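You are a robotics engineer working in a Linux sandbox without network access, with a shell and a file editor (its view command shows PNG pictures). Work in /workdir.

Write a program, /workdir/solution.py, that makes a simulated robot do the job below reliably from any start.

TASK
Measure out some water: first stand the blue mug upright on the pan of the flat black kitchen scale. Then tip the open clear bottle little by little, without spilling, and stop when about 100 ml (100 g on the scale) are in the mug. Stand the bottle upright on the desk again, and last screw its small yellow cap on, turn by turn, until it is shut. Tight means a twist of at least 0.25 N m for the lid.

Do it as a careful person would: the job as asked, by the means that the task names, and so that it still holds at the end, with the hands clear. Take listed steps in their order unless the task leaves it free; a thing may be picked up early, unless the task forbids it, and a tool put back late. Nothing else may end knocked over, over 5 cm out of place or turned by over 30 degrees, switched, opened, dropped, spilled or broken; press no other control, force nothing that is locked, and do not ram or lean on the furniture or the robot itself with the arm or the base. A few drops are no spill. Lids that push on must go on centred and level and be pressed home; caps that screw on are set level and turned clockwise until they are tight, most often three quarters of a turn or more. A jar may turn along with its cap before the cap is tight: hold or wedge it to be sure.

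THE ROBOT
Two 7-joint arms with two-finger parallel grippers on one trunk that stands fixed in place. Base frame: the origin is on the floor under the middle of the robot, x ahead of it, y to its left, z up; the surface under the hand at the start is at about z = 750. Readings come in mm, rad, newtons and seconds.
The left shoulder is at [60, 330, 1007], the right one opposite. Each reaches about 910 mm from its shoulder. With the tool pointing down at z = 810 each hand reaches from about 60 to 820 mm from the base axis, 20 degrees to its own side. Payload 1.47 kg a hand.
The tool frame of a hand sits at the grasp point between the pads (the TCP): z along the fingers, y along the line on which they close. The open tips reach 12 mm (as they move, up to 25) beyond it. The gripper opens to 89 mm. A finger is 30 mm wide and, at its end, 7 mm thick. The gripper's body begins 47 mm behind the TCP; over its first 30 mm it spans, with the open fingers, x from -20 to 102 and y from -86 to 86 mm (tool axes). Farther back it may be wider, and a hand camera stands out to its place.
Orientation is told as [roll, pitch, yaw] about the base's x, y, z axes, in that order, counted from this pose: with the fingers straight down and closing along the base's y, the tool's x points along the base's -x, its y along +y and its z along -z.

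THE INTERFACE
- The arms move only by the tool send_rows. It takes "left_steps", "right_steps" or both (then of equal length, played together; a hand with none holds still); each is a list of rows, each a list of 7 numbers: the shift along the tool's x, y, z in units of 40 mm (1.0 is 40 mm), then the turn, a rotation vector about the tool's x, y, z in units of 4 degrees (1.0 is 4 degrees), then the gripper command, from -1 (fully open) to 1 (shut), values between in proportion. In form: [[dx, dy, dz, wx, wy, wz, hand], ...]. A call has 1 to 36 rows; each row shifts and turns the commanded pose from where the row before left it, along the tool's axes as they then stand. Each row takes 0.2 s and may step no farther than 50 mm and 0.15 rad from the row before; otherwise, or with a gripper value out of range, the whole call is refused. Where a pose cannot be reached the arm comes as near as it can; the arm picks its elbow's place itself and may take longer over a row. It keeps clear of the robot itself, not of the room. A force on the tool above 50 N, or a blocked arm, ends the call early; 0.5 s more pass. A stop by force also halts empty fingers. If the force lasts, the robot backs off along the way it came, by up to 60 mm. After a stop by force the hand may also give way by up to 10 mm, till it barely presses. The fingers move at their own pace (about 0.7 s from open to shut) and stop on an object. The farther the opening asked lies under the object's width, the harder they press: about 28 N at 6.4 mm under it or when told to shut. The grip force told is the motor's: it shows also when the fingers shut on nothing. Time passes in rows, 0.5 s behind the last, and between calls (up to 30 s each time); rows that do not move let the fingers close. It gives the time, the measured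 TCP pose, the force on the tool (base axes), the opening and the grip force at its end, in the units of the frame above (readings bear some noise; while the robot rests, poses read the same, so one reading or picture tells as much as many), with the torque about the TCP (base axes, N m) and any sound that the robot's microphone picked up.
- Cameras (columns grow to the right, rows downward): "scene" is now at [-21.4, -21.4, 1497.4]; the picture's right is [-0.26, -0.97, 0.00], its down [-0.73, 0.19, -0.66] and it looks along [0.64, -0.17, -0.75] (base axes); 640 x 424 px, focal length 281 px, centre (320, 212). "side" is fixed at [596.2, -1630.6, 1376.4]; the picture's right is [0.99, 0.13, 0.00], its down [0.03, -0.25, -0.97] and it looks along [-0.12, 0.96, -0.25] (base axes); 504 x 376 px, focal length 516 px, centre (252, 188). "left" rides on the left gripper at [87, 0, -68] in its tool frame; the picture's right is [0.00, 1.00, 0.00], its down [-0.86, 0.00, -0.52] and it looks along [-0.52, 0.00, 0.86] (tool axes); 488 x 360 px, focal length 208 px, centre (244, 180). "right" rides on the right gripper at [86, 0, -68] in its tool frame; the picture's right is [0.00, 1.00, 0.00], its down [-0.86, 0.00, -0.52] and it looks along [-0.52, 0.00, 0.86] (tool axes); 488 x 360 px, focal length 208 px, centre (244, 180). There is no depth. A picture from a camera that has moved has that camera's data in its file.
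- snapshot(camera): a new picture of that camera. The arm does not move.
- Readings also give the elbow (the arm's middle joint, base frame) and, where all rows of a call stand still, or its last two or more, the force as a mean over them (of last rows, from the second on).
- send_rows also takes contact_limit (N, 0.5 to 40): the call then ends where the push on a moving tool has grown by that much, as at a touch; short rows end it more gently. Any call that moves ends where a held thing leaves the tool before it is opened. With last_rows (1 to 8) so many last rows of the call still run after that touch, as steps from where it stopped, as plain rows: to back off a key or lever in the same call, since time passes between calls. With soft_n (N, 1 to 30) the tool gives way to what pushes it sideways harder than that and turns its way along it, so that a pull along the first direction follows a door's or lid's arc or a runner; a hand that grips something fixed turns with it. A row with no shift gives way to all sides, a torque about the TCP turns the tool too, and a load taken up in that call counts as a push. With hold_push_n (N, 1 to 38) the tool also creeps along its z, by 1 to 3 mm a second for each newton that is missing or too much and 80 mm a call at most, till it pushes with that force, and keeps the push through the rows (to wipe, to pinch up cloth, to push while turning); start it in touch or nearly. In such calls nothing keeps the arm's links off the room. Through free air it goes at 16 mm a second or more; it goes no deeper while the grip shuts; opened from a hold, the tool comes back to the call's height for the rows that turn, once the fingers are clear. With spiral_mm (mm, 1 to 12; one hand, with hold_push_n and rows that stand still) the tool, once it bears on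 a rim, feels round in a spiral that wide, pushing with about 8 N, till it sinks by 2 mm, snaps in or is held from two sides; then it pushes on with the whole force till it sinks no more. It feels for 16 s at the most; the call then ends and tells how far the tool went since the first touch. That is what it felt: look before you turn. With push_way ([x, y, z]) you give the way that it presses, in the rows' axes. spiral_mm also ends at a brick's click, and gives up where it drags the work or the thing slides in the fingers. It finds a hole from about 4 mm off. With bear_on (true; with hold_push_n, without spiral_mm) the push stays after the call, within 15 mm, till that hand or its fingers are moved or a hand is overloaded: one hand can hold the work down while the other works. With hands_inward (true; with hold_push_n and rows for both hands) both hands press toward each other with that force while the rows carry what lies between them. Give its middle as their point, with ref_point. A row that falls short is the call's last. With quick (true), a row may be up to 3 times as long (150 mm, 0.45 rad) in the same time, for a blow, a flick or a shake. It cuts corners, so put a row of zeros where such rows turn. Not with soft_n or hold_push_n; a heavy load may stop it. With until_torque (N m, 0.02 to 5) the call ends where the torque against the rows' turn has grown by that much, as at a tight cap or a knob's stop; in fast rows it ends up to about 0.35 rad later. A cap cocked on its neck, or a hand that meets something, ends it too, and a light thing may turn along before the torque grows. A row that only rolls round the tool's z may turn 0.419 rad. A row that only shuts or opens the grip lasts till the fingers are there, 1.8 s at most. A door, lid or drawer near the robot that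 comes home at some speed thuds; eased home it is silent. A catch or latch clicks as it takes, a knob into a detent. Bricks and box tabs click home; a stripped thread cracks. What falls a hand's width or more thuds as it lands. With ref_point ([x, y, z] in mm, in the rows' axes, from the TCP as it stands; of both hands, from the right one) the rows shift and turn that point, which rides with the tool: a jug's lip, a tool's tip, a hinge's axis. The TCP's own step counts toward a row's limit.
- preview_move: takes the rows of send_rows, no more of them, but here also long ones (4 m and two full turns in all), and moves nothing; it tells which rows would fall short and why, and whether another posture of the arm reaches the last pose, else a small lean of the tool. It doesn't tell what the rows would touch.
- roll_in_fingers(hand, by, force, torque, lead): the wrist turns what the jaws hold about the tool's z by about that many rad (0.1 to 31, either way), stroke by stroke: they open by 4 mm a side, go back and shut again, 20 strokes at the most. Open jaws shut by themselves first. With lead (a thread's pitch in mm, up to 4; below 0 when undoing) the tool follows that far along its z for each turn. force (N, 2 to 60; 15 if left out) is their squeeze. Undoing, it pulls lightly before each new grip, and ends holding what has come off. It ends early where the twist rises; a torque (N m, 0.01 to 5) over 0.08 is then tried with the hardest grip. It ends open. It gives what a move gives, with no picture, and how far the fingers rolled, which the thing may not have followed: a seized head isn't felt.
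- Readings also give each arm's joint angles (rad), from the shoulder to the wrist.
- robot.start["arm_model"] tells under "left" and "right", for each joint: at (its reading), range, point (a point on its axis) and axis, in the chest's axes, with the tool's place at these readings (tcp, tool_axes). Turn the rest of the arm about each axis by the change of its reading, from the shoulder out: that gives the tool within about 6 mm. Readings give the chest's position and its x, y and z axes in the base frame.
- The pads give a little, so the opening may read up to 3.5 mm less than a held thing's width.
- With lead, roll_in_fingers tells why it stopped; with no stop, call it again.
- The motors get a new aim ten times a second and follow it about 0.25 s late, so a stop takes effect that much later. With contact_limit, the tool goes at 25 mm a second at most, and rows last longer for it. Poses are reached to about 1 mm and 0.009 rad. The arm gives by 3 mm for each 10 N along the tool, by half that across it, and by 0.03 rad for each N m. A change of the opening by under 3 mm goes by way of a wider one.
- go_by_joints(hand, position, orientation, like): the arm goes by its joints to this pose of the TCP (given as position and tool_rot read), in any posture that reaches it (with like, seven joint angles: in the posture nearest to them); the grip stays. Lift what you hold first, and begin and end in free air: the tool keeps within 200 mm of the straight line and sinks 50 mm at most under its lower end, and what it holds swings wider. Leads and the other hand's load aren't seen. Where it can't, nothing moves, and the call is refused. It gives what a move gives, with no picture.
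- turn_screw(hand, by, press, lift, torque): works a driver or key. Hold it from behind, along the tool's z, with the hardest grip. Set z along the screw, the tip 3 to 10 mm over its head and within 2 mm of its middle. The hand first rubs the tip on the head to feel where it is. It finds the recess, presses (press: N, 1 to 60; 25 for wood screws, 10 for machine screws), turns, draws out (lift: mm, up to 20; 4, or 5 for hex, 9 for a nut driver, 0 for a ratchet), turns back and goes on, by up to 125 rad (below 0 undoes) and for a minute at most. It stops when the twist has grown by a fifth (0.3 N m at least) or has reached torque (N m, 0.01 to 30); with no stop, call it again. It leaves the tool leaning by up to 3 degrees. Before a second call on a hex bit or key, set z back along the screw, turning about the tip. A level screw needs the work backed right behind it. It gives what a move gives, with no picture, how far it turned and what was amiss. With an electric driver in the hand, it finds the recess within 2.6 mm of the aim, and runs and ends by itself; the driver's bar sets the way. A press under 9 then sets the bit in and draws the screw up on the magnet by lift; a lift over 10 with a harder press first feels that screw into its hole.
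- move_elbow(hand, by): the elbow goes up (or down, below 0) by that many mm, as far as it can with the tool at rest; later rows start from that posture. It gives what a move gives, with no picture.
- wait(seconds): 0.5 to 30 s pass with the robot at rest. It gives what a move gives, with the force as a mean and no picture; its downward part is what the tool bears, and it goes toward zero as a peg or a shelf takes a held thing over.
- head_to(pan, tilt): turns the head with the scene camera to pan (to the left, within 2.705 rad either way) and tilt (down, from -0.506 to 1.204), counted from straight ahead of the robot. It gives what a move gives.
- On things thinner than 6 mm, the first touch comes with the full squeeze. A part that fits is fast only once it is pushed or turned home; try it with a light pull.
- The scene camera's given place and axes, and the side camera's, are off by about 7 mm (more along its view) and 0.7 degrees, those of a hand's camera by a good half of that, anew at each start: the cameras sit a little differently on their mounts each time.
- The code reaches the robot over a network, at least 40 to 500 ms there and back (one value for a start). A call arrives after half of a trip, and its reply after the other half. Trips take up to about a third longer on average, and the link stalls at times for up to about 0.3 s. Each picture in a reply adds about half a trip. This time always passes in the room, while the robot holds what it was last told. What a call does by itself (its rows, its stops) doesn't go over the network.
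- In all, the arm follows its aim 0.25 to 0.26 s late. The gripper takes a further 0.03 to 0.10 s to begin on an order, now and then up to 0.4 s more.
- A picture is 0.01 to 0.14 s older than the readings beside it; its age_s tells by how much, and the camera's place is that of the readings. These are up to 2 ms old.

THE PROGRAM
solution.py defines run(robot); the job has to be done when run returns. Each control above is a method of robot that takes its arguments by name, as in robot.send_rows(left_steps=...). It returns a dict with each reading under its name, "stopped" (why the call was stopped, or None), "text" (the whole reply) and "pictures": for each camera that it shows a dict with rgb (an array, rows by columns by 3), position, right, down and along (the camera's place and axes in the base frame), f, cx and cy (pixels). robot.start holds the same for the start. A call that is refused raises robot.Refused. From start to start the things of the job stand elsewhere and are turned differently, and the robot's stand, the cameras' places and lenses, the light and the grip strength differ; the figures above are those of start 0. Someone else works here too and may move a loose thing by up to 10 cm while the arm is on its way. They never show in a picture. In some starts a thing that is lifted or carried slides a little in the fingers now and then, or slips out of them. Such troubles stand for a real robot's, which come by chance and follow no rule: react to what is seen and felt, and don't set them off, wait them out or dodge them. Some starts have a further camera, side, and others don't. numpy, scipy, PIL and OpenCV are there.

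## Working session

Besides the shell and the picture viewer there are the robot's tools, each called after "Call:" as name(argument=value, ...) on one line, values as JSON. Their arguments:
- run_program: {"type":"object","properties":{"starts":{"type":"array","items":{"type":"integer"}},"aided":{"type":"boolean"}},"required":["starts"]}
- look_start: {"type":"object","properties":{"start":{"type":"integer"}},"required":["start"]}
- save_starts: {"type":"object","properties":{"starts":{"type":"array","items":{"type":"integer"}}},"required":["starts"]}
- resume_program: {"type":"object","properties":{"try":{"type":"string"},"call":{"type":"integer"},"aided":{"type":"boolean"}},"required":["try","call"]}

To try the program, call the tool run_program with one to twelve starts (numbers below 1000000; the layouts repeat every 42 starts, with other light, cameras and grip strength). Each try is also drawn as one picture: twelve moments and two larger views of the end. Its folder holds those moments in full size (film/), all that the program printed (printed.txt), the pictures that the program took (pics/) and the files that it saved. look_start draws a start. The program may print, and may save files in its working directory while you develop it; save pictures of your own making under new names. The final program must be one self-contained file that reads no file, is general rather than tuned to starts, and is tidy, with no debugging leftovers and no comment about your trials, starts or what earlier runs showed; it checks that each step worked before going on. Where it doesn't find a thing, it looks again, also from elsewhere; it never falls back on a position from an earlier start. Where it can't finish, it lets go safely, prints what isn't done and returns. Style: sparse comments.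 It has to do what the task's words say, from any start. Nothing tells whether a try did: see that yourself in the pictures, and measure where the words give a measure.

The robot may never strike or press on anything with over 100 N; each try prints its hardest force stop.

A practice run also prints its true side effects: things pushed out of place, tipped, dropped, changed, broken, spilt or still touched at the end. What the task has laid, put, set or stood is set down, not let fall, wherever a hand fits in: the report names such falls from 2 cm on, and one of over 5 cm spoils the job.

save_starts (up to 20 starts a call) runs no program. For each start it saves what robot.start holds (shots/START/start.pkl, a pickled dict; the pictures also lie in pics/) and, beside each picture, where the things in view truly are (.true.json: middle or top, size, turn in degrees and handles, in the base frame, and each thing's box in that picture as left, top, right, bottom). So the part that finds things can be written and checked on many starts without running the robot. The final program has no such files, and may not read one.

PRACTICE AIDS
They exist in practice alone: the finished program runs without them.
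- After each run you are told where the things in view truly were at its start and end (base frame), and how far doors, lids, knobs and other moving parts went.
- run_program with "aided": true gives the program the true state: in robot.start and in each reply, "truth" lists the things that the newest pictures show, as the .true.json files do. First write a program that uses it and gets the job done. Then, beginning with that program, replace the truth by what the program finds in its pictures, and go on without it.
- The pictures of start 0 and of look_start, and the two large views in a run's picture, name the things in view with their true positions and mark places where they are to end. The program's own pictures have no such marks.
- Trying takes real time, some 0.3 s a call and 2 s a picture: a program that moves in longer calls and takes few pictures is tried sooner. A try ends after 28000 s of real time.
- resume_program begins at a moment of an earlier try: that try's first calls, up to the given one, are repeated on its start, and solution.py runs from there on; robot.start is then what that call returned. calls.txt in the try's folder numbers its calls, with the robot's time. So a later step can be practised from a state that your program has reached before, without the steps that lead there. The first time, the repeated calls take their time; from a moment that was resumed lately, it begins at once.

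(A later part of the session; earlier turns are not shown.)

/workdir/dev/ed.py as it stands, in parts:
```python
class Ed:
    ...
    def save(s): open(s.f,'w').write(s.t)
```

View /workdir/runs/021_start6038/film.png

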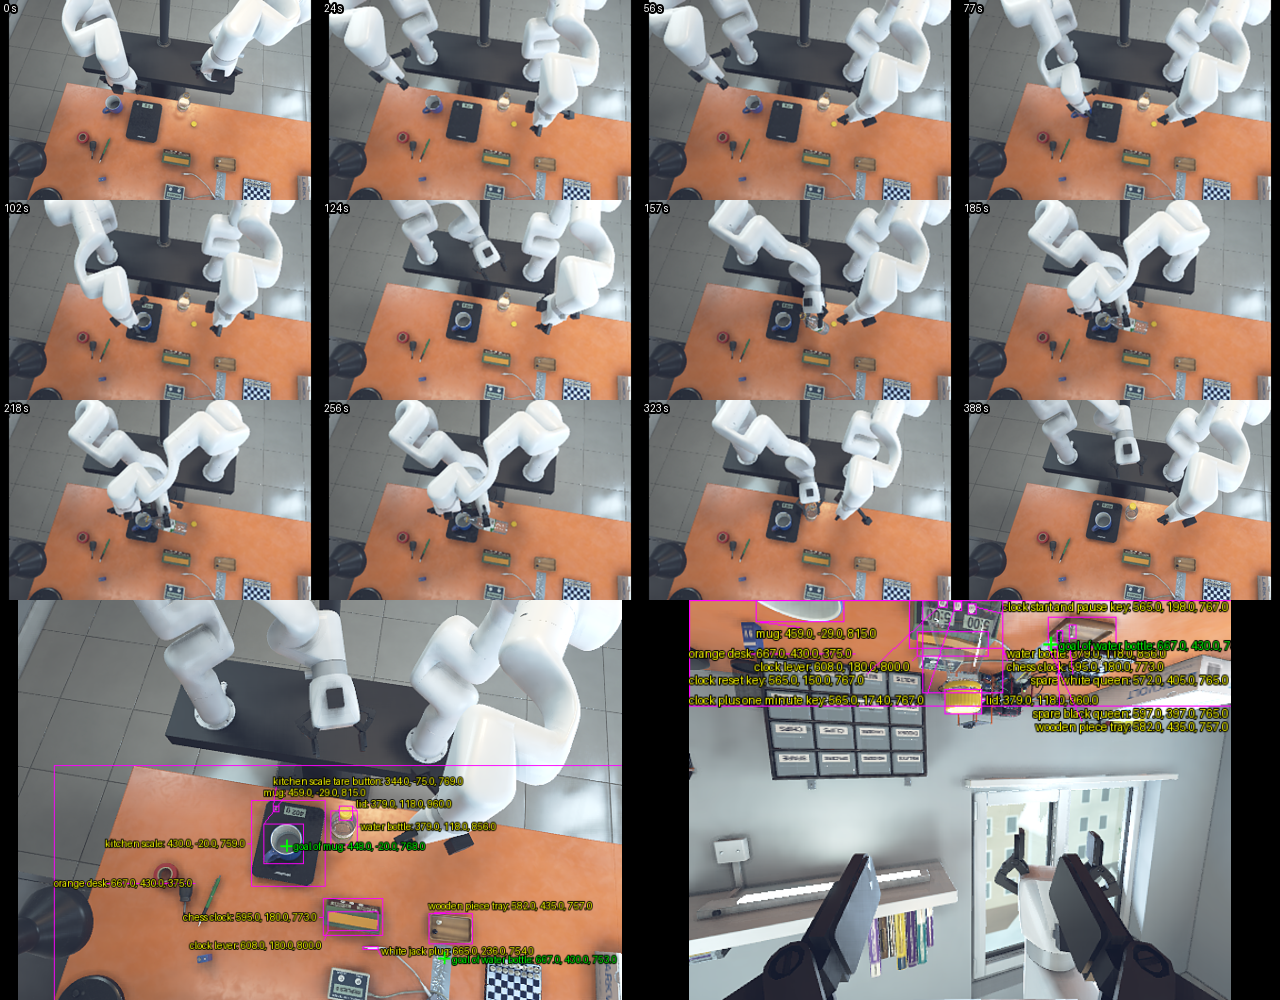

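```bash
cd /workdir && cmp solution.py runs/021_start6038/solution.py && echo same; sed -n 400,1025p solution.py
```

```text
same
    def can_reach(self, *poses):
        rows = self.plan(poses, 80, 20)[1]
        return 'fall short' not in self.robot.preview_move(**{self.side + '_steps': rows})['text']

    def go(self, *poses, step=30, turn=7, from_aim=False, **options):
        """Move straight from pose to pose, and tell whether the hand got to the last."""
        def distance(pose):
            return (np.linalg.norm(pose[:3] - self.position)
                    + 2 * np.linalg.norm(turn_between(self.axes, orientation(*pose[3:]))))

        way, rows = self.plan(poses, step, turn, from_aim)
        for i in range(0, len(rows), 36):
            reply = self.call('send_rows', **{self.side + '_steps': rows[i:i + 36]}, **options)
            part = way[i:i + 37]
            if reply['stopped'] or distance(part[-1]) > 16:
                self.aim = self.measured_pose(min(part, key=distance)[3:])
                return False
        self.aim = poses[-1]
        return True

    def move(self, *poses, **options):
        if not self.go(*poses, **options):
            if 'left the tool' in (self.readings['stopped'] or ''):
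                raise Slipped
            raise Stop(f"the {self.side} hand was held up: {self.readings['stopped'] or 'out of reach'}")

    def settle(self, pose, within=1.0):
        for _ in range(4):
            self.move(pose)
            if apart(self.position, pose) < within:
                break

    def rise(self):
        if self.position[2] < OVERHEAD - 20:
            self.move(Pose(*self.position[:2], OVERHEAD, *self.aim[3:]))

    def touch_down(self, z, force=4):
        return not self.go(self.aim._replace(z=z), step=3, contact_limit=force)

    def pulls_free(self):
        return self.go(self.aim._replace(z=self.aim.z + 8), step=1.5, contact_limit=3)

    def set_grip(self, grip):
        self.grip = grip
        self.call('send_rows', **{self.side + '_steps': [[0] * 6 + [grip]] * 2})

    def holds(self, width):
        return self.grip > 0 and width - 9 < self.reading('opening') < width + 4

    def take_posture(self, pose, joints):
        turn = Rotation.from_matrix(orientation(*pose[3:]) @ DOWN).as_euler('xyz')
        try:
            self.call('go_by_joints', hand=self.side, position=list(pose[:3]), orientation=turn.tolist(), like=joints)
            self.aim = self.measured_pose(pose[3:])
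        except self.robot.Refused:
            self.move(pose)

    def go_home(self):
        home = HOME[self.side]
        self.rise()
        self.go(self.aim._replace(z=home.z), home._replace(heading=self.aim.heading))
        self.take_posture(home, HOME_JOINTS)


# ---------------------------------------------------------------- the job

WATER = 100
MUG_GRIP = MUG_HEIGHT - 22
BOTTLE_GRIP, BOTTLE_LEAN = 100, 68
CAP_GRIP, CAP_ROOM = 26, 75
LIFT = 33
SIDEWAYS = Pose(470, -70, 1130, 0, BOTTLE_LEAN)
SIDEWAYS_JOINTS = [0.45, -0.4, 0.3, 2.35, -1.35, 0.65, -1.4]
BOTTLE_IN_HAND = orientation(0, BOTTLE_LEAN).T
PROFILE_Z = np.arange(BOTTLE_HEIGHT + 1.0)
PROFILE_R = np.interp(PROFILE_Z, [0, 130, 140, 190, 194, 195, 203, 204], [32, 32, 30, 13, 13, 16.5, 16.5, 14])


def first(results):
    return next((r for r in results if r is not None), None)


def looking_at(place, z, heading, offset=55):
    return Pose(*(place[:2] + offset * unit(heading)), z, heading)


def way_to_bottle(place, heading):
    return [Pose(*(place - back * unit(heading)), DESK + BOTTLE_GRIP + up, heading, BOTTLE_LEAN)
            for back, up in ((110, 220), (105, 150), (100, 90), (70, 25), (0, 0))]


def easy_heading(place):
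    """Near the trunk the right hand has to reach across to hold the bottle."""
    return np.clip((430 - place[..., 0]) / 3, 0, 50)


def room_for_cap(cap, bottle, heading):
    """Gap from the cap to the bottle and the hand that holds it."""
    along = np.moveaxis(unit(heading), 0, -1)
    return np.min([np.linalg.norm(bottle - back * along - cap, axis=-1) - radius
                   for back, radius in ((0, 32), (60, 80), (130, 60), (200, 60))], axis=0)


class Job:
    def __init__(self, robot):
        readings = dict(robot.start)
        self.left, self.right = Arm(robot, 'left', readings), Arm(robot, 'right', readings)
        self.views = []
        self.display = self.mug = self.bottle = self.cap = None
        self.label = self.foot = self.cap_grip = self.cap_height = None
        self.slide = 0
        self.empty, self.poured = None, 0

    @property
    def pan(self):
        middle, turn = self.display
        return middle + 104 * unit(turn)

    def survey(self):
        for arm in (self.left, self.right):
            arm.take_posture(HOME[arm.side], HOME_JOINTS)
        for arm, side in ((self.left, 1), (self.right, -1)):
            pictures = [arm.picture()]
            for x, y, z in ((470, 160, 1040), (420, 220, 1080), (520, 120, 1060)):
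                for heading, lean, up in ((20, 0, 0), (100, -25, 60), (185, -32, 0), (270, -8, 30)):
                    arm.go(Pose(x + up / 2, side * y, z + up, side * heading, lean))
                    pictures.append(arm.picture())
                mount = calibrate(pictures)
                if mount is not None:
                    arm.mount = mount
                    views = [View(p, mount) for p in pictures]
                    if self.note_left(views) if arm is self.left else self.note_right(views):
                        break
            else:
                raise Stop(f'the {arm.side} camera did not find the things')
            self.views += views
            arm.go_home()

    def note_left(self, views):
        self.bottle = find_collar(views, (480, 120), 280)
        self.cap = first(find_cap(v, (480, 150), 260) for v in views)
        return self.bottle is not None and self.cap is not None

    def note_right(self, views):
        self.mug = find_blue(views + self.views, (440, -230), 300)
        self.display = first(find_scale(v, (420, -70), 220) for v in views + self.views)
        return self.mug is not None and self.display is not None

    def search(self, arm, name, near, find):
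        """Look down on a place, and then from round about it, till the thing shows."""
        arm.rise()
        for shift, up in (((0, 0), 0), ((0, 0), 90), ((90, 0), 40), ((0, 90), 40), ((-70, 0), 40), ((0, -90), 40)):
            arm.go(looking_at(near + shift, OVERHEAD + up, arm.aim.heading))
            view = arm.look()
            found = find(view)
            if found is not None:
                return view, found
        raise Stop(f'the {name} was not found')

    def check_scale(self):
        self.display = find_scale(self.left.look(), self.display[0], 130) or self.display

    # The mug

    def place_mug(self):
        for _ in range(8):
            rim, handle = self.locate_mug()
            self.check_scale()
            if rim[2] > PAN + MUG_HEIGHT - 9 and apart(rim, self.pan) < 20:
                return
            with suppress(Slipped):
                heading = self.take_mug(rim, handle)
                if heading is not None:
                    self.carry_mug(heading)
            self.release_mug()
        raise Stop('the mug did not get onto the pan')

    def locate_mug(self):
        for _ in range(4):
            view, rim = self.search(self.right, 'upright mug', self.mug,
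                                    lambda v: find_rim(v, self.mug, 180, (DESK + MUG_HEIGHT, PAN + MUG_HEIGHT)))
            self.mug, handle = rim[:2], find_handle(view, rim)
            if handle is not None and apart(view.eye, rim) < 70:
                return rim, handle
        raise Stop("the mug's handle was not found")

    def take_mug(self, rim, handle):
        """Grip the mug from above, across its handle; give the heading to set it down with."""
        hand, foot = self.right, rim[2] - MUG_HEIGHT

        def cost(headings):
            here, there = headings
            wrist = max(hand.wrist_turn(rim, here), hand.wrist_turn(self.pan, there))
            gap = clearance(Pose(*self.pan, PAN + MUG_GRIP, there), self.bottle, 32, DESK + BOTTLE_HEIGHT)
            return max(wrist - 135, 0) + max(35 - gap, 0) + abs(there - here) / 15

        turns = (np.arange(-110, 1, 10) - handle + 180) % 360 - 180
        here, there = min(((h, h + turn) for h in handle - np.arange(0, 721, 180) for turn in turns), key=cost)
        hand.move(looking_at(rim, OVERHEAD, here))
        for offset, above in ((45, 95), (0, 35)):
            hand.move(looking_at(rim, rim[2] + above, here, offset))
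            seen = find_rim(hand.look(), rim, 110, rim[2] + np.arange(-7, 6, 3), 0.42)
            if seen is None or apart(seen, rim) > 6:
                return None
            rim[:2] = (rim + seen)[:2] / 2
        hand.settle(Pose(*rim[:2], rim[2] + 25, here), 1.5)
        if hand.touch_down(foot + MUG_GRIP):
            return None
        hand.set_grip(1)
        return there if hand.holds(2 * MUG_RADIUS) else None

    def held_rim(self):
        """Where the rim of the held mug is, counted from the hand."""
        hand = self.right
        rim = find_rim(hand.look(), hand.position, 14, hand.position[2] + np.arange(-20, 29, 2), 0.3)
        if rim is None or not hand.holds(2 * MUG_RADIUS):
            raise Slipped
        self.mug = rim[:2]
        return rim - hand.position

    def carry_mug(self, heading):
        hand = self.right
        gripped = self.held_rim()
        hand.move(hand.aim._replace(z=DESK + LIFT + MUG_GRIP), step=10)
        if gripped[2] - self.held_rim()[2] > 9:
            raise Slipped
        for _ in range(14):
            offset = self.held_rim()
            if hand.position[2] + offset[2] < DESK + MUG_HEIGHT + 8:
                raise Slipped
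            goal = np.r_[self.pan - offset[:2], DESK + LIFT + MUG_GRIP + gripped[2] - offset[2], heading, 0, 0]
            way = apart(goal, hand.position)
            if way < 5:
                self.check_scale()
                if apart(self.mug, self.pan) < 10:
                    return
                continue
            start = np.r_[hand.position[:2], goal[2], hand.aim[3:]]
            hand.go(Pose(*start), Pose(*(start + (goal - start) / np.ceil(way / 70))), step=15, contact_limit=4)

    def release_mug(self):
        hand = self.right
        if hand.grip > 0:
            self.mug = hand.position[:2]
            if hand.holds(2 * MUG_RADIUS):
                hand.touch_down(DESK + MUG_GRIP - 4, 5)
            hand.set_grip(-1)
        hand.rise()

    # The bottle

    @property
    def bottle_axes(self):
        return self.right.axes @ BOTTLE_IN_HAND

    def locate_bottle(self):
        view, near = self.search(self.left, 'upright bottle', self.bottle,
                                 lambda v: find_collar([v], self.bottle, 150))
        self.bottle = first([find_collar([view], near, 8), near])

    def take_bottle(self):
        hand = self.right
        self.left.move(HOME['left']._replace(heading=270))
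        for _ in range(6):
            hand.go_home()
            self.locate_bottle()
            self.left.move(Pose(max(self.bottle[0] + 20, 420), self.bottle[1] + 130, 1090, 270, 10))
            hand.take_posture(SIDEWAYS, SIDEWAYS_JOINTS)
            way = self.plan_grasp()
            hand.move(way[0])
            for pose in way[1:]:
                if not (self.bottle_in_place() and hand.go(pose, contact_limit=3)):
                    break
            else:
                if self.bottle_in_place() and self.grip_bottle():
                    return
            self.leave_bottle()
        raise Stop('the bottle could not be gripped')

    def plan_grasp(self):
        def cost(way):
            gap = min(clearance(p, self.mug, MUG_RADIUS, PAN + MUG_HEIGHT) for p in np.linspace(way[-2], way[-1], 6))
            return abs(way[0].heading - easy_heading(self.bottle)) + 3 * max(20 - gap, 0)

        ways = sorted((way_to_bottle(self.bottle, h) for h in range(-40, 71, 5)), key=cost)
        way = first(w for w in ways[:10] if self.right.can_reach(*w))
        if way is None:
            raise Stop('the bottle is out of reach')
        return way

    def bottle_in_place(self):
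        seen = find_collar([self.left.look()], self.bottle, 15)
        return seen is not None and apart(seen, self.bottle) < 8

    def grip_bottle(self):
        hand = self.right
        hand.set_grip(1)
        ahead = (self.bottle - hand.position[:2]) @ unit(hand.aim.heading)
        self.foot, self.slide = np.array([ahead, 0, DESK - hand.position[2]]), 0
        self.label = self.label_height()
        return hand.holds(BOTTLE_WIDTH) and self.label is not None

    def label_height(self):
        axes = self.bottle_axes
        return find_label(self.right.look(), self.right.position - BOTTLE_GRIP * axes[:, 2], axes)

    def follow_slide(self, most):
        label = self.label_height()
        if label is None or not self.right.holds(BOTTLE_WIDTH):
            raise Slipped
        change = self.label - label - self.slide
        if abs(change) > 2:
            self.slide += change
            self.foot[2] -= change
        if abs(self.slide) > most:
            raise Slipped

    def leave_bottle(self):
        hand = self.right
        hand.set_grip(-1)
        for pose in way_to_bottle(self.bottle, hand.aim.heading)[-2::-1]:
            if pose.z > hand.position[2] - 25:
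                hand.go(pose._replace(z=max(pose.z, hand.position[2])), step=15)

    def pouring_pose(self, tilt):
        """The hand's pose with the bottle tipped toward the mug, just clear of its rim."""
        heading = azimuth(self.pan - SHOULDER['right']) - 40
        cos, sin = unit(tilt)
        back = np.interp(tilt, [0, 70], [170, 12])
        along = (BOTTLE_HEIGHT - PROFILE_Z) * sin - PROFILE_R * cos + back
        below = (BOTTLE_HEIGHT - PROFILE_Z) * cos + PROFILE_R * sin
        gap = np.maximum(abs(along) - MUG_RADIUS, 0)
        floor = np.where(gap < 14, PAN + MUG_HEIGHT + np.sqrt(np.maximum(14 ** 2 - gap ** 2, 0)),
                         DESK + np.interp(tilt, [0, 20], [LIFT, 65]))
        mouth = np.r_[self.mug + back * unit(heading + 90), (floor + below).max()]
        axes = orientation(heading, BOTTLE_LEAN, tilt) @ BOTTLE_IN_HAND
        return Pose(*(mouth - axes @ (self.foot + [0, 0, BOTTLE_HEIGHT])), heading, BOTTLE_LEAN, tilt)

    def tip_to(self, tilt, **options):
        now = self.right.aim.tip
        tilts = np.linspace(now, tilt, int(abs(tilt - now) / 3.5) + 2)[1:]
        self.right.move(*map(self.pouring_pose, tilts), step=18, **options)

    def carry_bottle(self, place, heading):
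        """Carry the upright bottle low, crossing the desk on the robot's side."""
        hand, z = self.right, DESK + LIFT - self.foot[2]
        x, y = hand.position[:2]
        corner = (place[0], y) if place[0] < x else (x, place[1])
        hand.move(Pose(x, y, z, hand.aim.heading, BOTTLE_LEAN),
                  Pose(*corner, z, (hand.aim.heading + heading) / 2, BOTTLE_LEAN),
                  Pose(*place[:2], z, heading, BOTTLE_LEAN), step=12, turn=4)

    def measure_water(self):
        for _ in range(6):
            if not self.right.holds(BOTTLE_WIDTH):
                self.take_bottle()
            with suppress(Slipped):
                self.pour()
            self.stand_bottle()
            if self.poured > WATER - 6:
                return
        raise Stop(f'only {self.poured} g got into the mug')

    def pour(self):
        hand = self.right
        self.left.go_home()
        hand.move(hand.aim._replace(z=DESK + LIFT - self.foot[2]), step=8)
        self.follow_slide(8)
        upright = self.pouring_pose(0)
        self.carry_bottle(upright, upright.heading)
        for tilt in (35, 70):
            self.follow_slide(12)
            self.tip_to(tilt)
        self.follow_slide(15)
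        grams = self.watch_display()
        if grams < 50:
            raise Stop('the scale does not bear the mug')
        self.empty = self.empty or grams
        self.poured = grams - self.empty
        for _ in range(3):
            if self.poured > WATER - 5:
                return
            self.trickle()
            self.tip_to(self.right.aim.tip - 10)
            self.left.call('wait', seconds=1)
            self.poured = self.watch_display() - self.empty

    def watch_display(self):
        """Bring the left camera over the display, and read it."""
        eye = self.left
        spots = [(20, -70), (20, -70), (0, -40), (45, -110), (45, -20), (-10, -90)]
        for spot in spots:
            if apart(eye.position, self.display[0]) < 200:
                view = eye.look()
                self.display = find_scale(view, self.display[0], 20) or self.display
                grams = read_display(view, *self.display)
                if grams is not None:
                    return grams
            for z, heading in itertools.product((1000, 1030, 1070), (20, 45, 70, 95)):
                pose = looking_at(self.display[0] + spot, z, heading, 87)
                way = eye.aim._replace(z=1100), pose._replace(z=1100), pose
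                if eye.can_reach(*way, pose._replace(x=pose.x - 12, z=z - 12)):
                    eye.move(*way)
                    break
        raise Stop("the scale's display could not be read")

    def aim_mouth(self, view):
        """Keep up with where the camera sees the mug's rim and the bottle's neck."""
        hand, axes = self.right, self.bottle_axes
        expected = hand.position + axes @ (self.foot + [0, 0, COLLAR_HEIGHT])
        collar = find_held_collar(view, expected, axes)
        if collar is None:
            self.follow_slide(15)
        elif np.linalg.norm(collar - expected) > 5:
            self.foot += (collar - expected) @ axes
            self.slide = self.label - (self.label_height() or 0)
            self.follow_slide(20)
        rim = find_rim(view, self.mug, 110, [PAN + MUG_HEIGHT], 0.42)
        if rim is not None and apart(rim, self.mug) > 5:
            self.mug = rim[:2]

    def trickle(self):
        """Tip on by small steps, the smaller the less is missing, till the scale shows enough."""
        hand, rate, unread = self.right, 0, 0
        then = hand.readings['clock'] - 1
        for _ in range(150):
            view, now = self.left.look(), hand.readings['clock']
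            grams = read_display(view, *self.display)
            if grams is None or not -5 < grams - self.empty - self.poured < 15 + 15 * (now - then):
                unread += 1
                if unread > 2:
                    return
                continue
            rate = (rate + max(grams - self.empty - self.poured, 0) / (now - then)) / 2
            self.poured, unread = grams - self.empty, 0
            if self.poured + rate * (now - then) > WATER - 1.5:
                return
            then = now
            self.aim_mouth(view)
            if rate < 0.3 and hand.aim.tip < 82:
                more = 2
            else:
                wanted = np.clip((WATER - self.poured) / 7, 1.5, 5)
                more = np.clip(0.04 * wanted + 0.1 * (wanted - rate), -1, 0.7)
            if hand.aim.tip > 105:
                raise Stop('the bottle ran dry')
            self.tip_to(hand.aim.tip + more, from_aim=hand.aim.tip > 76)

    def free_spot(self):
        """A bare place that both hands reach, with room to pick up the cap."""
        points = grid((440, 80), DESK, 260, 4)
        xy = points[..., :2]
        bare = bare_desk(self.views, points) | (np.linalg.norm(xy - self.bottle, axis=2) < 36)
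        bare &= (abs(xy - self.pan + [18, 0]) > [110, 85]).any(2) & (np.linalg.norm(xy - self.cap, axis=2) > 20)
        room = 4 * cv2.distanceTransform(np.pad(bare, 1).astype(np.uint8), cv2.DIST_L2, 5)[1:-1, 1:-1]
        crowding = CAP_ROOM - room_for_cap(self.cap, xy, easy_heading(xy))
        cost = (np.linalg.norm(xy - (440, 40), axis=2) + 100 * np.maximum(52 - room, 0)
                + 5 * np.maximum(crowding + 17, 0) + 50 * np.maximum(crowding + 6, 0)
                + 20 * np.maximum(abs(xy[..., 1] - self.pan[1] - 165) - 35, 0))
        return xy.reshape(-1, 2)[cost.argmin()]

    def stand_bottle(self):
        """Stand the bottle on the desk and take a fresh hold of it there."""
        hand = self.right
        with suppress(Slipped):
            if hand.aim.tip > 70:
                self.tip_to(70)
            self.left.go_home()
            self.cap = first([find_cap(self.left.look(), self.cap, 130), self.cap])
            if hand.aim.tip > 2:
                self.tip_to(0)
            self.follow_slide(60)
        if hand.holds(BOTTLE_WIDTH) and (apart(hand.position, self.bottle) > 15 or self.poured):
            spot = self.free_spot()
            with suppress(Slipped):
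                self.carry_bottle(spot, easy_heading(spot))
        self.set_bottle_down()

    def set_bottle_down(self):
        hand = self.right
        held = hand.reading('opening') > 20
        if held:
            hand.touch_down(DESK + BOTTLE_GRIP - 25)
        self.bottle = hand.position[:2] + self.foot[0] * unit(hand.aim.heading)
        if held:
            hand.set_grip(-0.8)
            hand.go(hand.aim._replace(z=DESK + BOTTLE_GRIP, lean=BOTTLE_LEAN, tip=0), contact_limit=3)
        if not (held and self.grip_bottle()):
            self.leave_bottle()

    # The cap

    @property
    def cap_heading(self):
        """The left hand's heading that keeps its camera away from the bottle."""
        return np.clip(azimuth(self.bottle - self.cap) % 360 - 20, 60, 290)

    def cap_bottle(self):
        for _ in range(8):
            if not self.right.holds(BOTTLE_WIDTH):
                self.take_bottle()
            with suppress(Slipped):
                if self.take_cap() and self.set_cap() and self.tighten():
                    return
            self.release_cap()
        raise Stop('the cap did not go on')

    def take_cap(self):
        hand = self.left
        hand.grip = -0.2
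        hand.move(hand.aim._replace(heading=self.cap_heading, lean=0))
        self.cap = self.search(hand, 'cap', self.cap, lambda v: find_cap(v, self.cap, 220))[1]
        if room_for_cap(self.cap, self.bottle, self.right.aim.heading) < CAP_ROOM:
            self.stand_bottle()
            return False
        heading = self.cap_heading
        for above in (140, 55):
            hand.move(Pose(*self.cap, hand.aim.z, heading), Pose(*self.cap, DESK + above, heading))
            seen = find_cap(hand.look(), self.cap, 30)
            if seen is None or apart(seen, self.cap) > 6:
                return False
            self.cap = (self.cap + seen) / 2
        hand.settle(Pose(*self.cap, DESK + CAP_GRIP + 14, heading))
        hand.touch_down(DESK + CAP_GRIP)
        hand.set_grip(1)
        self.cap_grip, self.cap_height = self.held_cap(), hand.position[2]
        hand.move(hand.aim._replace(z=DESK + CAP_GRIP + 20), step=8)
        self.check_cap()
        hand.rise()
        return True

    def held_cap(self):
        """Where the held cap shows, in the tool's axes."""
        hand = self.left
        seen = find_cap(hand.look(), hand.position, 20, hand.position[2] - CAP_GRIP + CAP_HEIGHT / 2)
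        if seen is None or not hand.holds(2 * CAP_RADIUS):
            raise Slipped
        return np.r_[seen - hand.position[:2], 0] @ hand.axes

    def check_cap(self):
        if apart(self.held_cap(), self.cap_grip) > 4:
            raise Slipped

    def set_cap(self):
        hand = self.left
        hand.move(looking_at(self.bottle, OVERHEAD, 180))
        self.locate_bottle()
        self.check_cap()
        seat = self.cap_height + BOTTLE_HEIGHT - 6.5
        hand.settle(Pose(*self.bottle, seat + 18, 180), 2)
        hand.settle(Pose(*self.bottle, seat + 11, 180), 0.8)
        if not hand.touch_down(seat - 8):
            return False
        if hand.position[2] > seat + 3:
            hand.call('send_rows', left_steps=[[0] * 6 + [1]] * 3, hold_push_n=6, spiral_mm=4)
            hand.aim = hand.measured_pose(hand.aim[3:])
        return hand.position[2] < seat + 4 and hand.holds(2 * CAP_RADIUS)

    def roll(self, by, **options):
        hand = self.left
        wrist = hand.reading('joint angles')[6]
        reply = hand.call('roll_in_fingers', hand='left', by=by, lead=3.0 if by > 0 else -3.0, **options)
        heading = hand.aim.heading + np.degrees(hand.reading('joint angles')[6] - wrist)
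        hand.aim = hand.measured_pose((heading, 0, 0))
        hand.grip = -0.2 if hand.reading('opening') > 38 else 1
        return reply['fingers rolled'], 'torque asked for' in (reply['stopped'] or '')

    def tighten(self):
        """Turn the cap till it is tight, and try it with a light pull; one that binds early is cocked."""
        hand, turned = self.left, 0
        for _ in range(3):
            rolled, tight = self.roll(12.0, torque=0.4)
            turned += rolled
            if tight and turned < 2:
                self.roll(-turned - 1.5)
                turned, tight = 0, False
            hand.set_grip(1)
            seated = hand.aim
            if hand.pulls_free():
                return False
            hand.move(seated)
            if tight:
                return True
        raise Stop('the cap did not get tight')

    def release_cap(self):
        hand = self.left
        if hand.holds(2 * CAP_RADIUS) and hand.pulls_free():
            if apart(hand.position, self.cap) > 10:
                hand.rise()
                hand.move(Pose(*self.cap, OVERHEAD, hand.aim.heading))
            hand.move(hand.aim._replace(z=min(hand.aim.z, DESK + 55)))
            hand.touch_down(DESK + CAP_GRIP - 3)
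        hand.set_grip(-0.2)
        hand.rise()

    def stand_clear(self):
        self.left.set_grip(-1)
        self.left.go_home()
        self.leave_bottle()

    def empty_right_hand(self):
        if self.right.holds(BOTTLE_WIDTH):
            if self.right.position[2] > DESK + BOTTLE_GRIP + 5:
                self.stand_bottle()
            self.stand_clear()
        else:
            self.release_mug()


def run(robot):
    job = Job(robot)
    steps = [('finding the things', job.survey), ('standing the mug on the scale', job.place_mug),
             ('pouring 100 g and standing the bottle', job.measure_water),
             ('screwing the cap on', job.cap_bottle), ('taking the hands away', job.stand_clear)]
    troubles = Stop, robot.Refused
    for i, (_, step) in enumerate(steps):
        try:
            step()
        except troubles as reason:
            print(f'Stopped: {reason}. Not done: ' + '; '.join(name for name, _ in steps[i:]))
            for let_go in (job.release_cap, job.empty_right_hand):
                with suppress(*troubles):
                    let_go()
            return
    print(f'Done: {job.poured} g of water are in the mug and the bottle is shut.')
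```

```bash
cd /workdir && python3 - <<'E'
import glob,re
ab={'go_by_joints':'J','snapshot':'s','send_rows':'r','preview_move':'p','wait':'W','roll_in_fingers':'R'}
for d in sorted(glob.glob('runs/021*')):
    L=[l.split() for l in open(d+'/calls.txt')]
    print(d, L[-1][1], 's')
    print('  ',''.join(ab.get(l[3].strip(':,'),'?') + ('!' if len(l)>4 else '') for l in L))
    for l in L:
        if len(l)>4: print('     ',' '.join(l)[:160])
E
ls runs/021_start6038/pics | head -150 | tr '\n' ' '; cat runs/021_start6038/pics/$(ls runs/021_start6038/pics | grep json | sed -n 20p)
```

```text
runs/021_start10014 458.7 s
   JJsrsrsrsrsrJsrsrsrsrsrJrssrrsrsrrrsrssrsrsrsrssrrrrssrrJrsrJprsrsrsrsrsrsrJrsrsrsrsprssrsrsrsrsrsrsrsrsrsrsrsrsrsrsrsrsrsrsrsrsrsrsrsrsrsrWssrsrsrsrsrsrsrsrsrsrsrsrsrsrsrsrsrsrsrsrsrsrsrsrsrsrsrsrsrsrsrsrsrsrWsrrrJsrsrrrrrsrrsrsrsrrrrsrsrrrssrrrrRrrrrrrJrrrrr
runs/021_start1008 289.8 s
   JJsrsrsrsrsrJsrsrsrsrsrJrssrrsrsrrrsrssrsrsrsrssrrrrssrrJrsrJprsrsrsrsrsrsrJrsrsrsrsprssrsrsrsrsrsrsrsrsrsrsrsrsrsrsrsrsrsrsrsrsrsrsrsrsrsrsrsrsrsrsrsrsrsrsrsrsrsrWsrrrJsrsrrrrrsrrsrsrsrrrrsrsrrrssrrrRrrrrrrJrrrrr
runs/021_start1051 339.4 s
   JJsrsrsrsrsrJsrsrsrsrsrJrssrrsrsrrrsrssrsrsrsrssrrrrssrrJrsrJprsrsrsrsrsrsrJrsrsrsrsppprssssrsrsrsrsrsrsrsrsrsrsrsrsrsrsrsrsrsrsrsrsrsrsrsrsrsrsrsrsrsrsrsrsrWsrrrJsrsrrrrrsrrsrsrsrrrsrsrrrssrrrrrrRrrrrrrJrrrrr
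runs/021_start11032 281.9 s
   JJsrsrsrsrsrJsrsrsrsrsrJrssrrsrsrrrsrssrsrsrsrssrrrrssrrJrsrrprsrsrsrsrsrsrJrsrsrsrsprssssrsrsrsrsrsrsrsrsrsrsrsrsrsrsrsrsrsrsrsrsrsrsrsrsrsrsrsrsrsrsrsrsrsrsrsrsrsrsrsrWsrrrJsrsrrrrrsrrsrsrsrrrsrsrrrssrrrRrrrrrrJrrrrr
runs/021_start2019 307.3 s
   JJsrsrsrsrsrJsrsrsrsrsrJrssrrsrsrrrsrssrsrsrssrrrrssrrJrsrJprsrsrsrsrsrsrJrsrsrsrsprssrsrsrsrsrsrsrsrsrsrsrsrsrsrsrsrsrsrsrsrsrsrsrsrsrsrsrsrsrsrsrsrsrsrsrsrsrsrsrsrsrWsrrrJsrsrrrrrsrrsrsrsrrrsrsrrrssrrrrrrrrsrsrsrrrsrsrrrssrrrrrRrrrrrrJrrrrr
runs/021_start3032 342.1 s
   JJsrsrsrsrsrJsrsrsrsrsrJrssrrsrsrrrsrssrsrsrsrsrssrrrrssrrJrsrJprsrsrsrsrsrsrJrsrsrsrsppprssrsrsrsrsrsrsrsrsrsrsrsrsrsrsrsrsrsrsrsrsrsrsrsrsrsrsrsrsrsrsrsrsrsrWsrrrJsrsrrrrrsrrsrsrsrrrsrsrrrssrrrrrrRrrrrrrJrrrrr
runs/021_start4039 292.1 s
   JJsrsrsrsrsrJsrsrsrsrsrJrssrrsrsrrrsrssrsrsrsrssrrrrssrrJrsrrprsrsrsrsrsrsrJrsrsrsrspprssrsrsrsrsrsrsrsrsrsrsrsrsrsrsrsrsrsrsrsrsrsrsrsrsrsrsrsrsrsrsrsrsrsrsrsrsrsrsrsrWsrrrJsrsrrrrrsrrsrsrsrrrrsrsrrrssrrrrrrRrrrrrrJrrrrr
runs/021_start5063 359.5 s
   JJsrsrsrsrsrJsrsrsrsrsrJrssrrsrsrrsrssrrsrsrrrsrssrsrsrsrsrssrrrrssrrJrsrJprsrsrsrsrsrsrJrsrsrsrspprssrsrsrsrsrsrsrsrsrsrsrsrsrsrsrsrsrsrsrsrsrsrsrsrsrsrsrsrsrsrsrsrsrWsrrrJsrsrrrrrsrrsrsrsrrrrrsrsrrrssrrrrRrrrrrrJrrrrr
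runs/021_start6038 387.6 s
   JJsrsrsrsrsrJsrsrsrsrsrJrssrrsrsrrrsrssrsrsrssrrrrssrrJrsrJprsrsrsrsrsrsrJrsrsrsrsprssrsssrsrsrsrsrsrsrsrsrsrsrsrsrsrsrsrsrsrsrsrsrsrsrsrsrsrsrsrsrsrWssrsrsrsrsrsrsrsrsrsrsrsrsrsrsrsrsrsrsrsrsrsrsrsrsrsrsrsrsrsrsrsrsrWsrrrJsrsrrrrrsrrsrsrsrrrrsrsrrrssrrrrrRrrrrrrJrrrrr
runs/021_start7047 276.4 s
   JJsrsrsrsrsrJsrsrsrsrsrJrssrrsrsrrrsrssrsrsrsrssrrrrssrrJrsrrprsrsrsrsrsrsrJrsrsrsrsprssrsrsrsrsrsrsrsrsrsrsrsrsrsrsrsrsrsrsrsrsrsrsrsrsrsrsrsrsrsrsrsrsrsrsrsrsrWsrrrJsrsrrrrrsrrsrsrsrrrsrsrrrssrrrRrrrrrrJrrrrr
runs/021_start8046 322.8 s
   JJsrsrsrsrsrJsrsrsrsrsrJrssrrsrsrrsrssrrsrsrrrsrssrsrsrsrsrssrrrrssrrJrsrJprsrsrsrsrsrsrJrsrsrsrsprssrsrsrsrsrsrsrsrsrsrsrsrsrsrsrsrsrsrsrsrsrsrsrsrsrsrsrsrsrsrsrsrsrsrsrsrWsrrrJsrsrrrrrsrrsrsrsrrrsrsrrrssrrrRrrrrrrJrrrrr
runs/021_start9040 372.5 s
   JJsrsrsrsrsrJsrsrsrsrsrJrssrrsrsrrrsrssrsrrrrssrrsrsrrrrsrssrsrssrrrrssrrJrsrJprsrsrsrsrsrsrJrsrsrsrspprssrsrsrsrsrsrsrsrsrsrsrsrsrsrsrsrsrsrsrsrsrsrsrsrsrsrsrsrsrsrsrsrsrWsrrrJsrsrrrrrsrrsrsrsrrrrsrsrrrrrsrsrsrrrsrsrrrssrrrrrRrrrrrrJrrrrr
000_left.json 000_left.png 000_right.json 000_right.png 000_scene.json 000_scene.png 000_side.json 000_side.png 003_left.json 003_left.png 006_left.json 006_left.png 008_left.json 008_left.png 011_left.json 011_left.png 013_left.json 013_left.png 018_right.json 018_right.png 020_right.json 020_right.png 023_right.json 023_right.png 025_right.json 025_right.png 028_right.json 028_right.png 033_right.json 033_right.png 034_left.json 034_left.png 038_right.json 038_right.png 040_right.json 040_right.png 045_right.json 045_right.png 047_right.json 047_right.png 048_right.json 048_right.png 051_right.json 051_right.png 053_right.json 053_right.png 056_right.json 056_right.png 057_left.json 057_left.png 063_right.json 063_right.png 064_left.json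 064_left.png 071_left.json 071_left.png 077_left.json 077_left.png 080_left.json 080_left.png 082_left.json 082_left.png 085_left.json 085_left.png 087_left.json 087_left.png 090_right.json 090_right.png 095_right.json 095_right.png 097_right.json 097_right.png 100_right.json 100_right.png 102_right.json 102_right.png 106_left.json 106_left.png 107_left.json 107_left.png 109_left.json 109_left.png 110_right.json 110_right.png 111_right.json 111_right.png 113_left.json 113_left.png 115_left.json 115_left.png 117_left.json 117_left.png 120_left.json 120_left.png 122_left.json 122_left.png 124_left.json 124_left.png 126_left.json 126_left.png 128_left.json 128_left.png 130_left.json 130_left.png 133_left.json 133_left.png 135_left.json 135_left.png 137_left.json 137_left.png 139_left.json 139_left.png 141_left.json 141_left.png 143_left.json 143_left.png 145_left.json 145_left.png 148_left.json 148_left.png 150_left.json 150_left.png 152_left.json 152_left.png 154_left.json 154_left.png 156_left.json 156_left.png 158_left.json 158_left.png 160_left.json 160_left.png 163_left.json 163_left.png 165_left.json 165_left.png 167_left.json 167_left.png 169_left.json 169_left.png 171_left.json 171_left.png 173_left.json 173_left.png 177_left.json 177_left.png 178_left.json 178_left.png 180_left.json 180_left.png {"position": [311.3, -137.4, 922.1], "right": [0.6557, 0.7551, -0.0008], "down": [0.6455, -0.56, 0.5193], "along": [0.3917, -0.341, -0.8545], "f": 207.6, "cx": 244.0, "cy": 180.0, "age_s": 0.025}
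```

```bash
cd /workdir && python3 - <<'E'
import glob,json
from PIL import Image,ImageDraw
def mont(files,out,cols=5,w=366,h=270):
    rows=(len(files)+cols-1)//cols
    M=Image.new('RGB',(cols*w,rows*h))
    for i,f in enumerate(files):
        im=Image.open(f).convert('RGB').resize((w,h))
        p=json.load(open(f[:-4]+'.json'))['position']
        d=ImageDraw.Draw(im); d.rectangle([0,0,w,12],fill='black'); d.text((2,0),f.split('/')[1][9:]+' '+f.split('/')[-1][:-4]+' '+str([round(x) for x in p]),fill='yellow')
        M.paste(im,((i%cols)*w,(i//cols)*h))
    M.save(out)
f=sorted(glob.glob('runs/021_start2019/pics/*_left.png'))[-16:]
mont(f,'/tmp/a2019.png',4)
f=sorted(glob.glob('runs/021_start9040/pics/*_left.png'))[-13:]
g=sorted(glob.glob('runs/021_start9040/pics/*_right.png'))[6:18]
mont(g+f,'/tmp/a9040.png',5)
E
ls runs/021_start9040/film
```

```text
00_0s.png
01_22s.png
02_44s.png
03_78s.png
04_96s.png
05_126s.png
06_150s.png
07_181s.png
08_212s.png
09_262s.png
10_308s.png
11_373s.png
```

View /tmp/a2019.png

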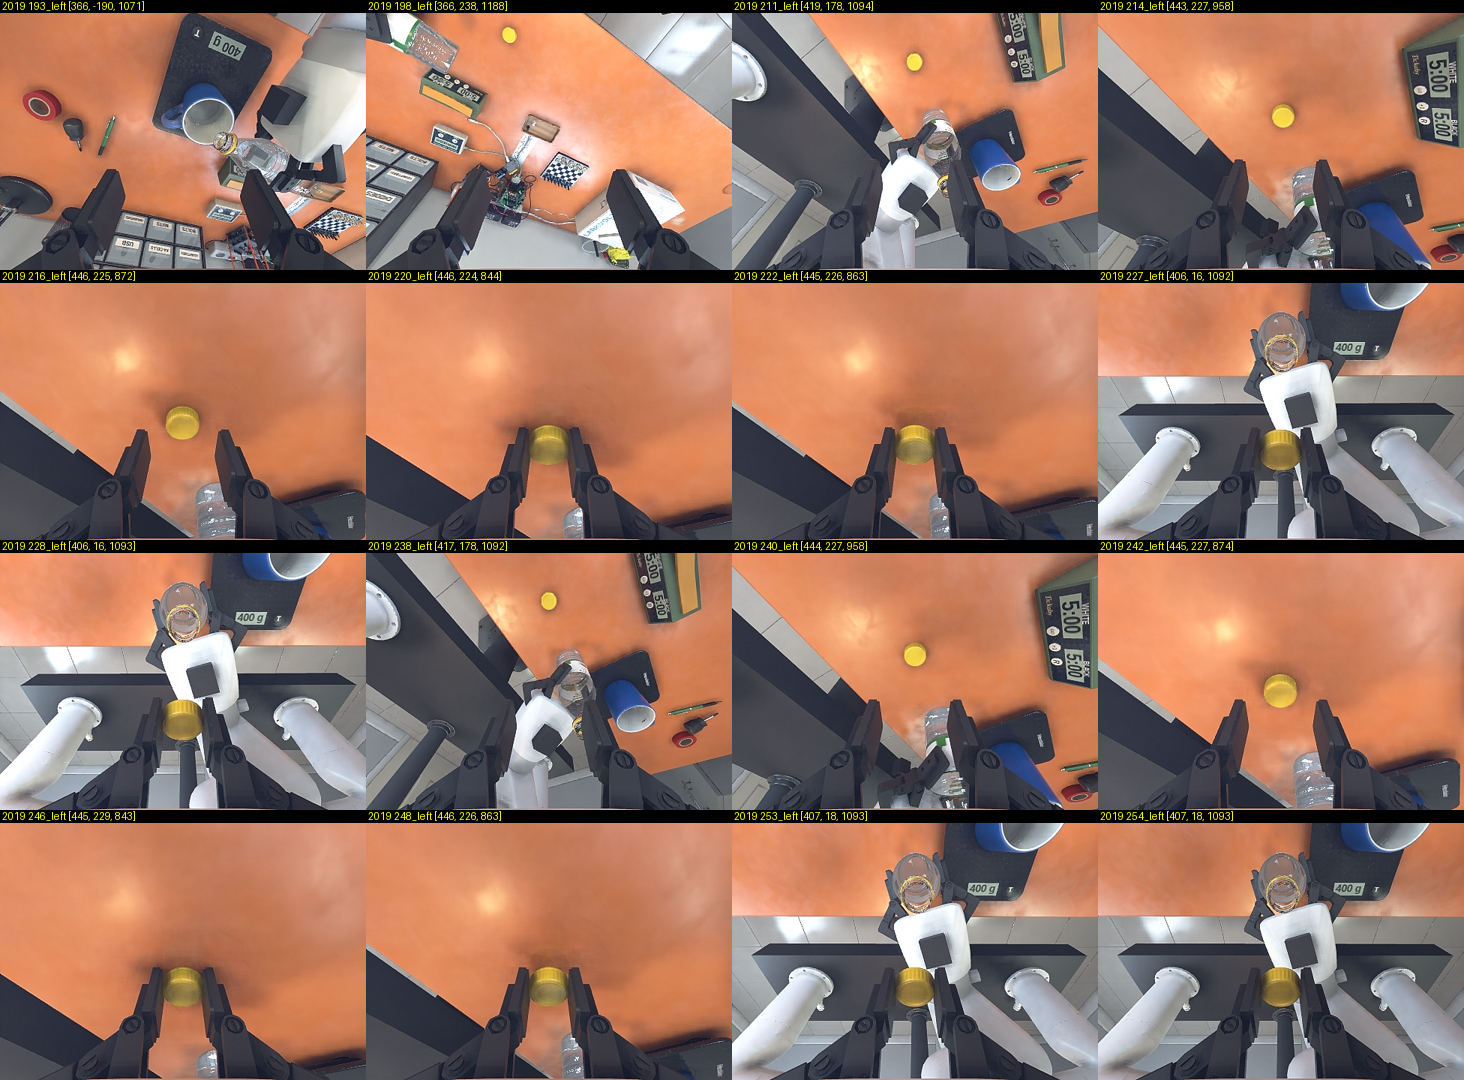

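View /tmp/a9040.png

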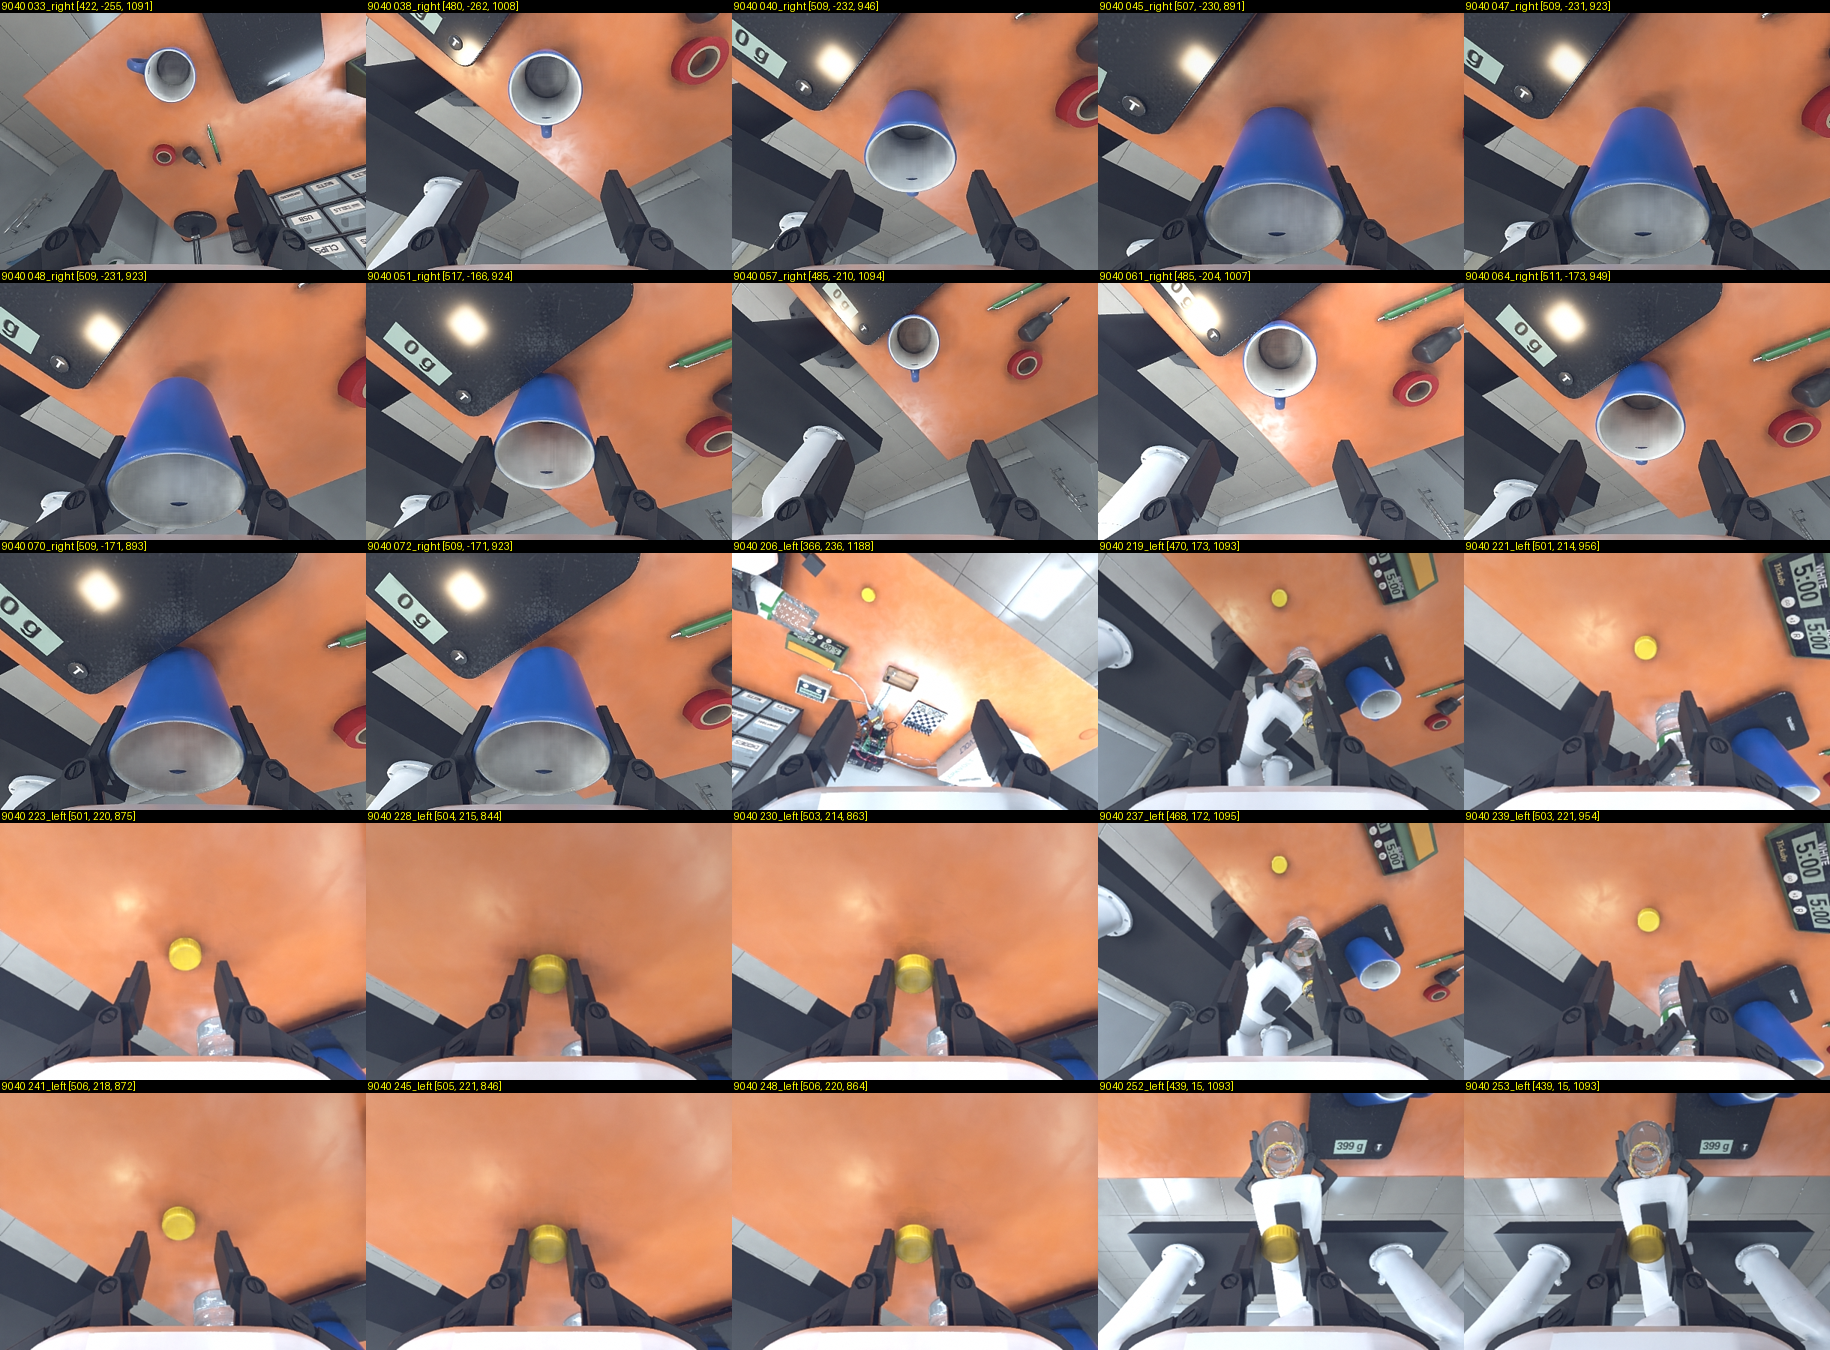

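```bash
cd /workdir && sed -n '/^def find_cap/,/^def /p' solution.py | head -50; python3 - <<'E'
import glob,json,numpy as np
from PIL import Image,ImageDraw
import solution as S
def pic(f):
    p=json.load(open(f[:-4]+'.json')); p['rgb']=np.array(Image.open(f).convert('RGB')); return p
M=Image.new('RGB',(7*260,260))
for i,(s,n) in enumerate([(2019,220),(2019,222),(2019,228),(9040,228),(9040,230),(9040,245),(9040,248)]):
    im=Image.open(f'runs/021_start{s}/pics/{n}_left.png').convert('RGB').crop((200,165,290,255)).resize((260,260),Image.BICUBIC)
    d=ImageDraw.Draw(im); d.text((2,0),f'{s} {n}',fill='white')
    for y in range(0,260,26): d.line([0,y,6,y],fill='white')
    M.paste(im,(i*260,0))
M.save('/tmp/caps.png')
M=Image.new('RGB',(4*488,3*240))
for i,d in enumerate(sorted(glob.glob('runs/021*'))):
    f=sorted(glob.glob(d+'/pics/*_left.png'))[-1]
    im=Image.open(f).convert('RGB').crop((190,10,434,130)).resize((488,240),Image.BICUBIC)
    dr=ImageDraw.Draw(im); dr.rectangle([0,0,200,12],fill='black'); dr.text((2,0),d[9:]+' '+open(d+'/printed.txt').read()[:11],fill='yellow')
    M.paste(im,((i%4)*488,(i//4)*240))
M.save('/tmp/displays.png')
E
rm -rf __pycache__
```

```text
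def find_cap(view, near, reach, z=DESK + CAP_HEIGHT / 2):
    step = 2.0 if reach > 60 else 0.5
    points = grid(near, z, reach + 32, step)
    yellow = np.minimum(view.sample(yellowness(view.rgb), points), 0.3)
    score, at = peak(weigh(yellow, band(-1, 16, 32, step) - band(22, 30, 32, step)), points)
    if score < 0.17:
        return None
    points = grid(at, z, 26, 0.5)
    yellow = view.sample(yellowness(view.rgb), points)
    return points[yellow > 0.5 * np.median(yellow[32:-32, 32:-32])].mean(0)[:2]


def find_display(view, near, reach):
```

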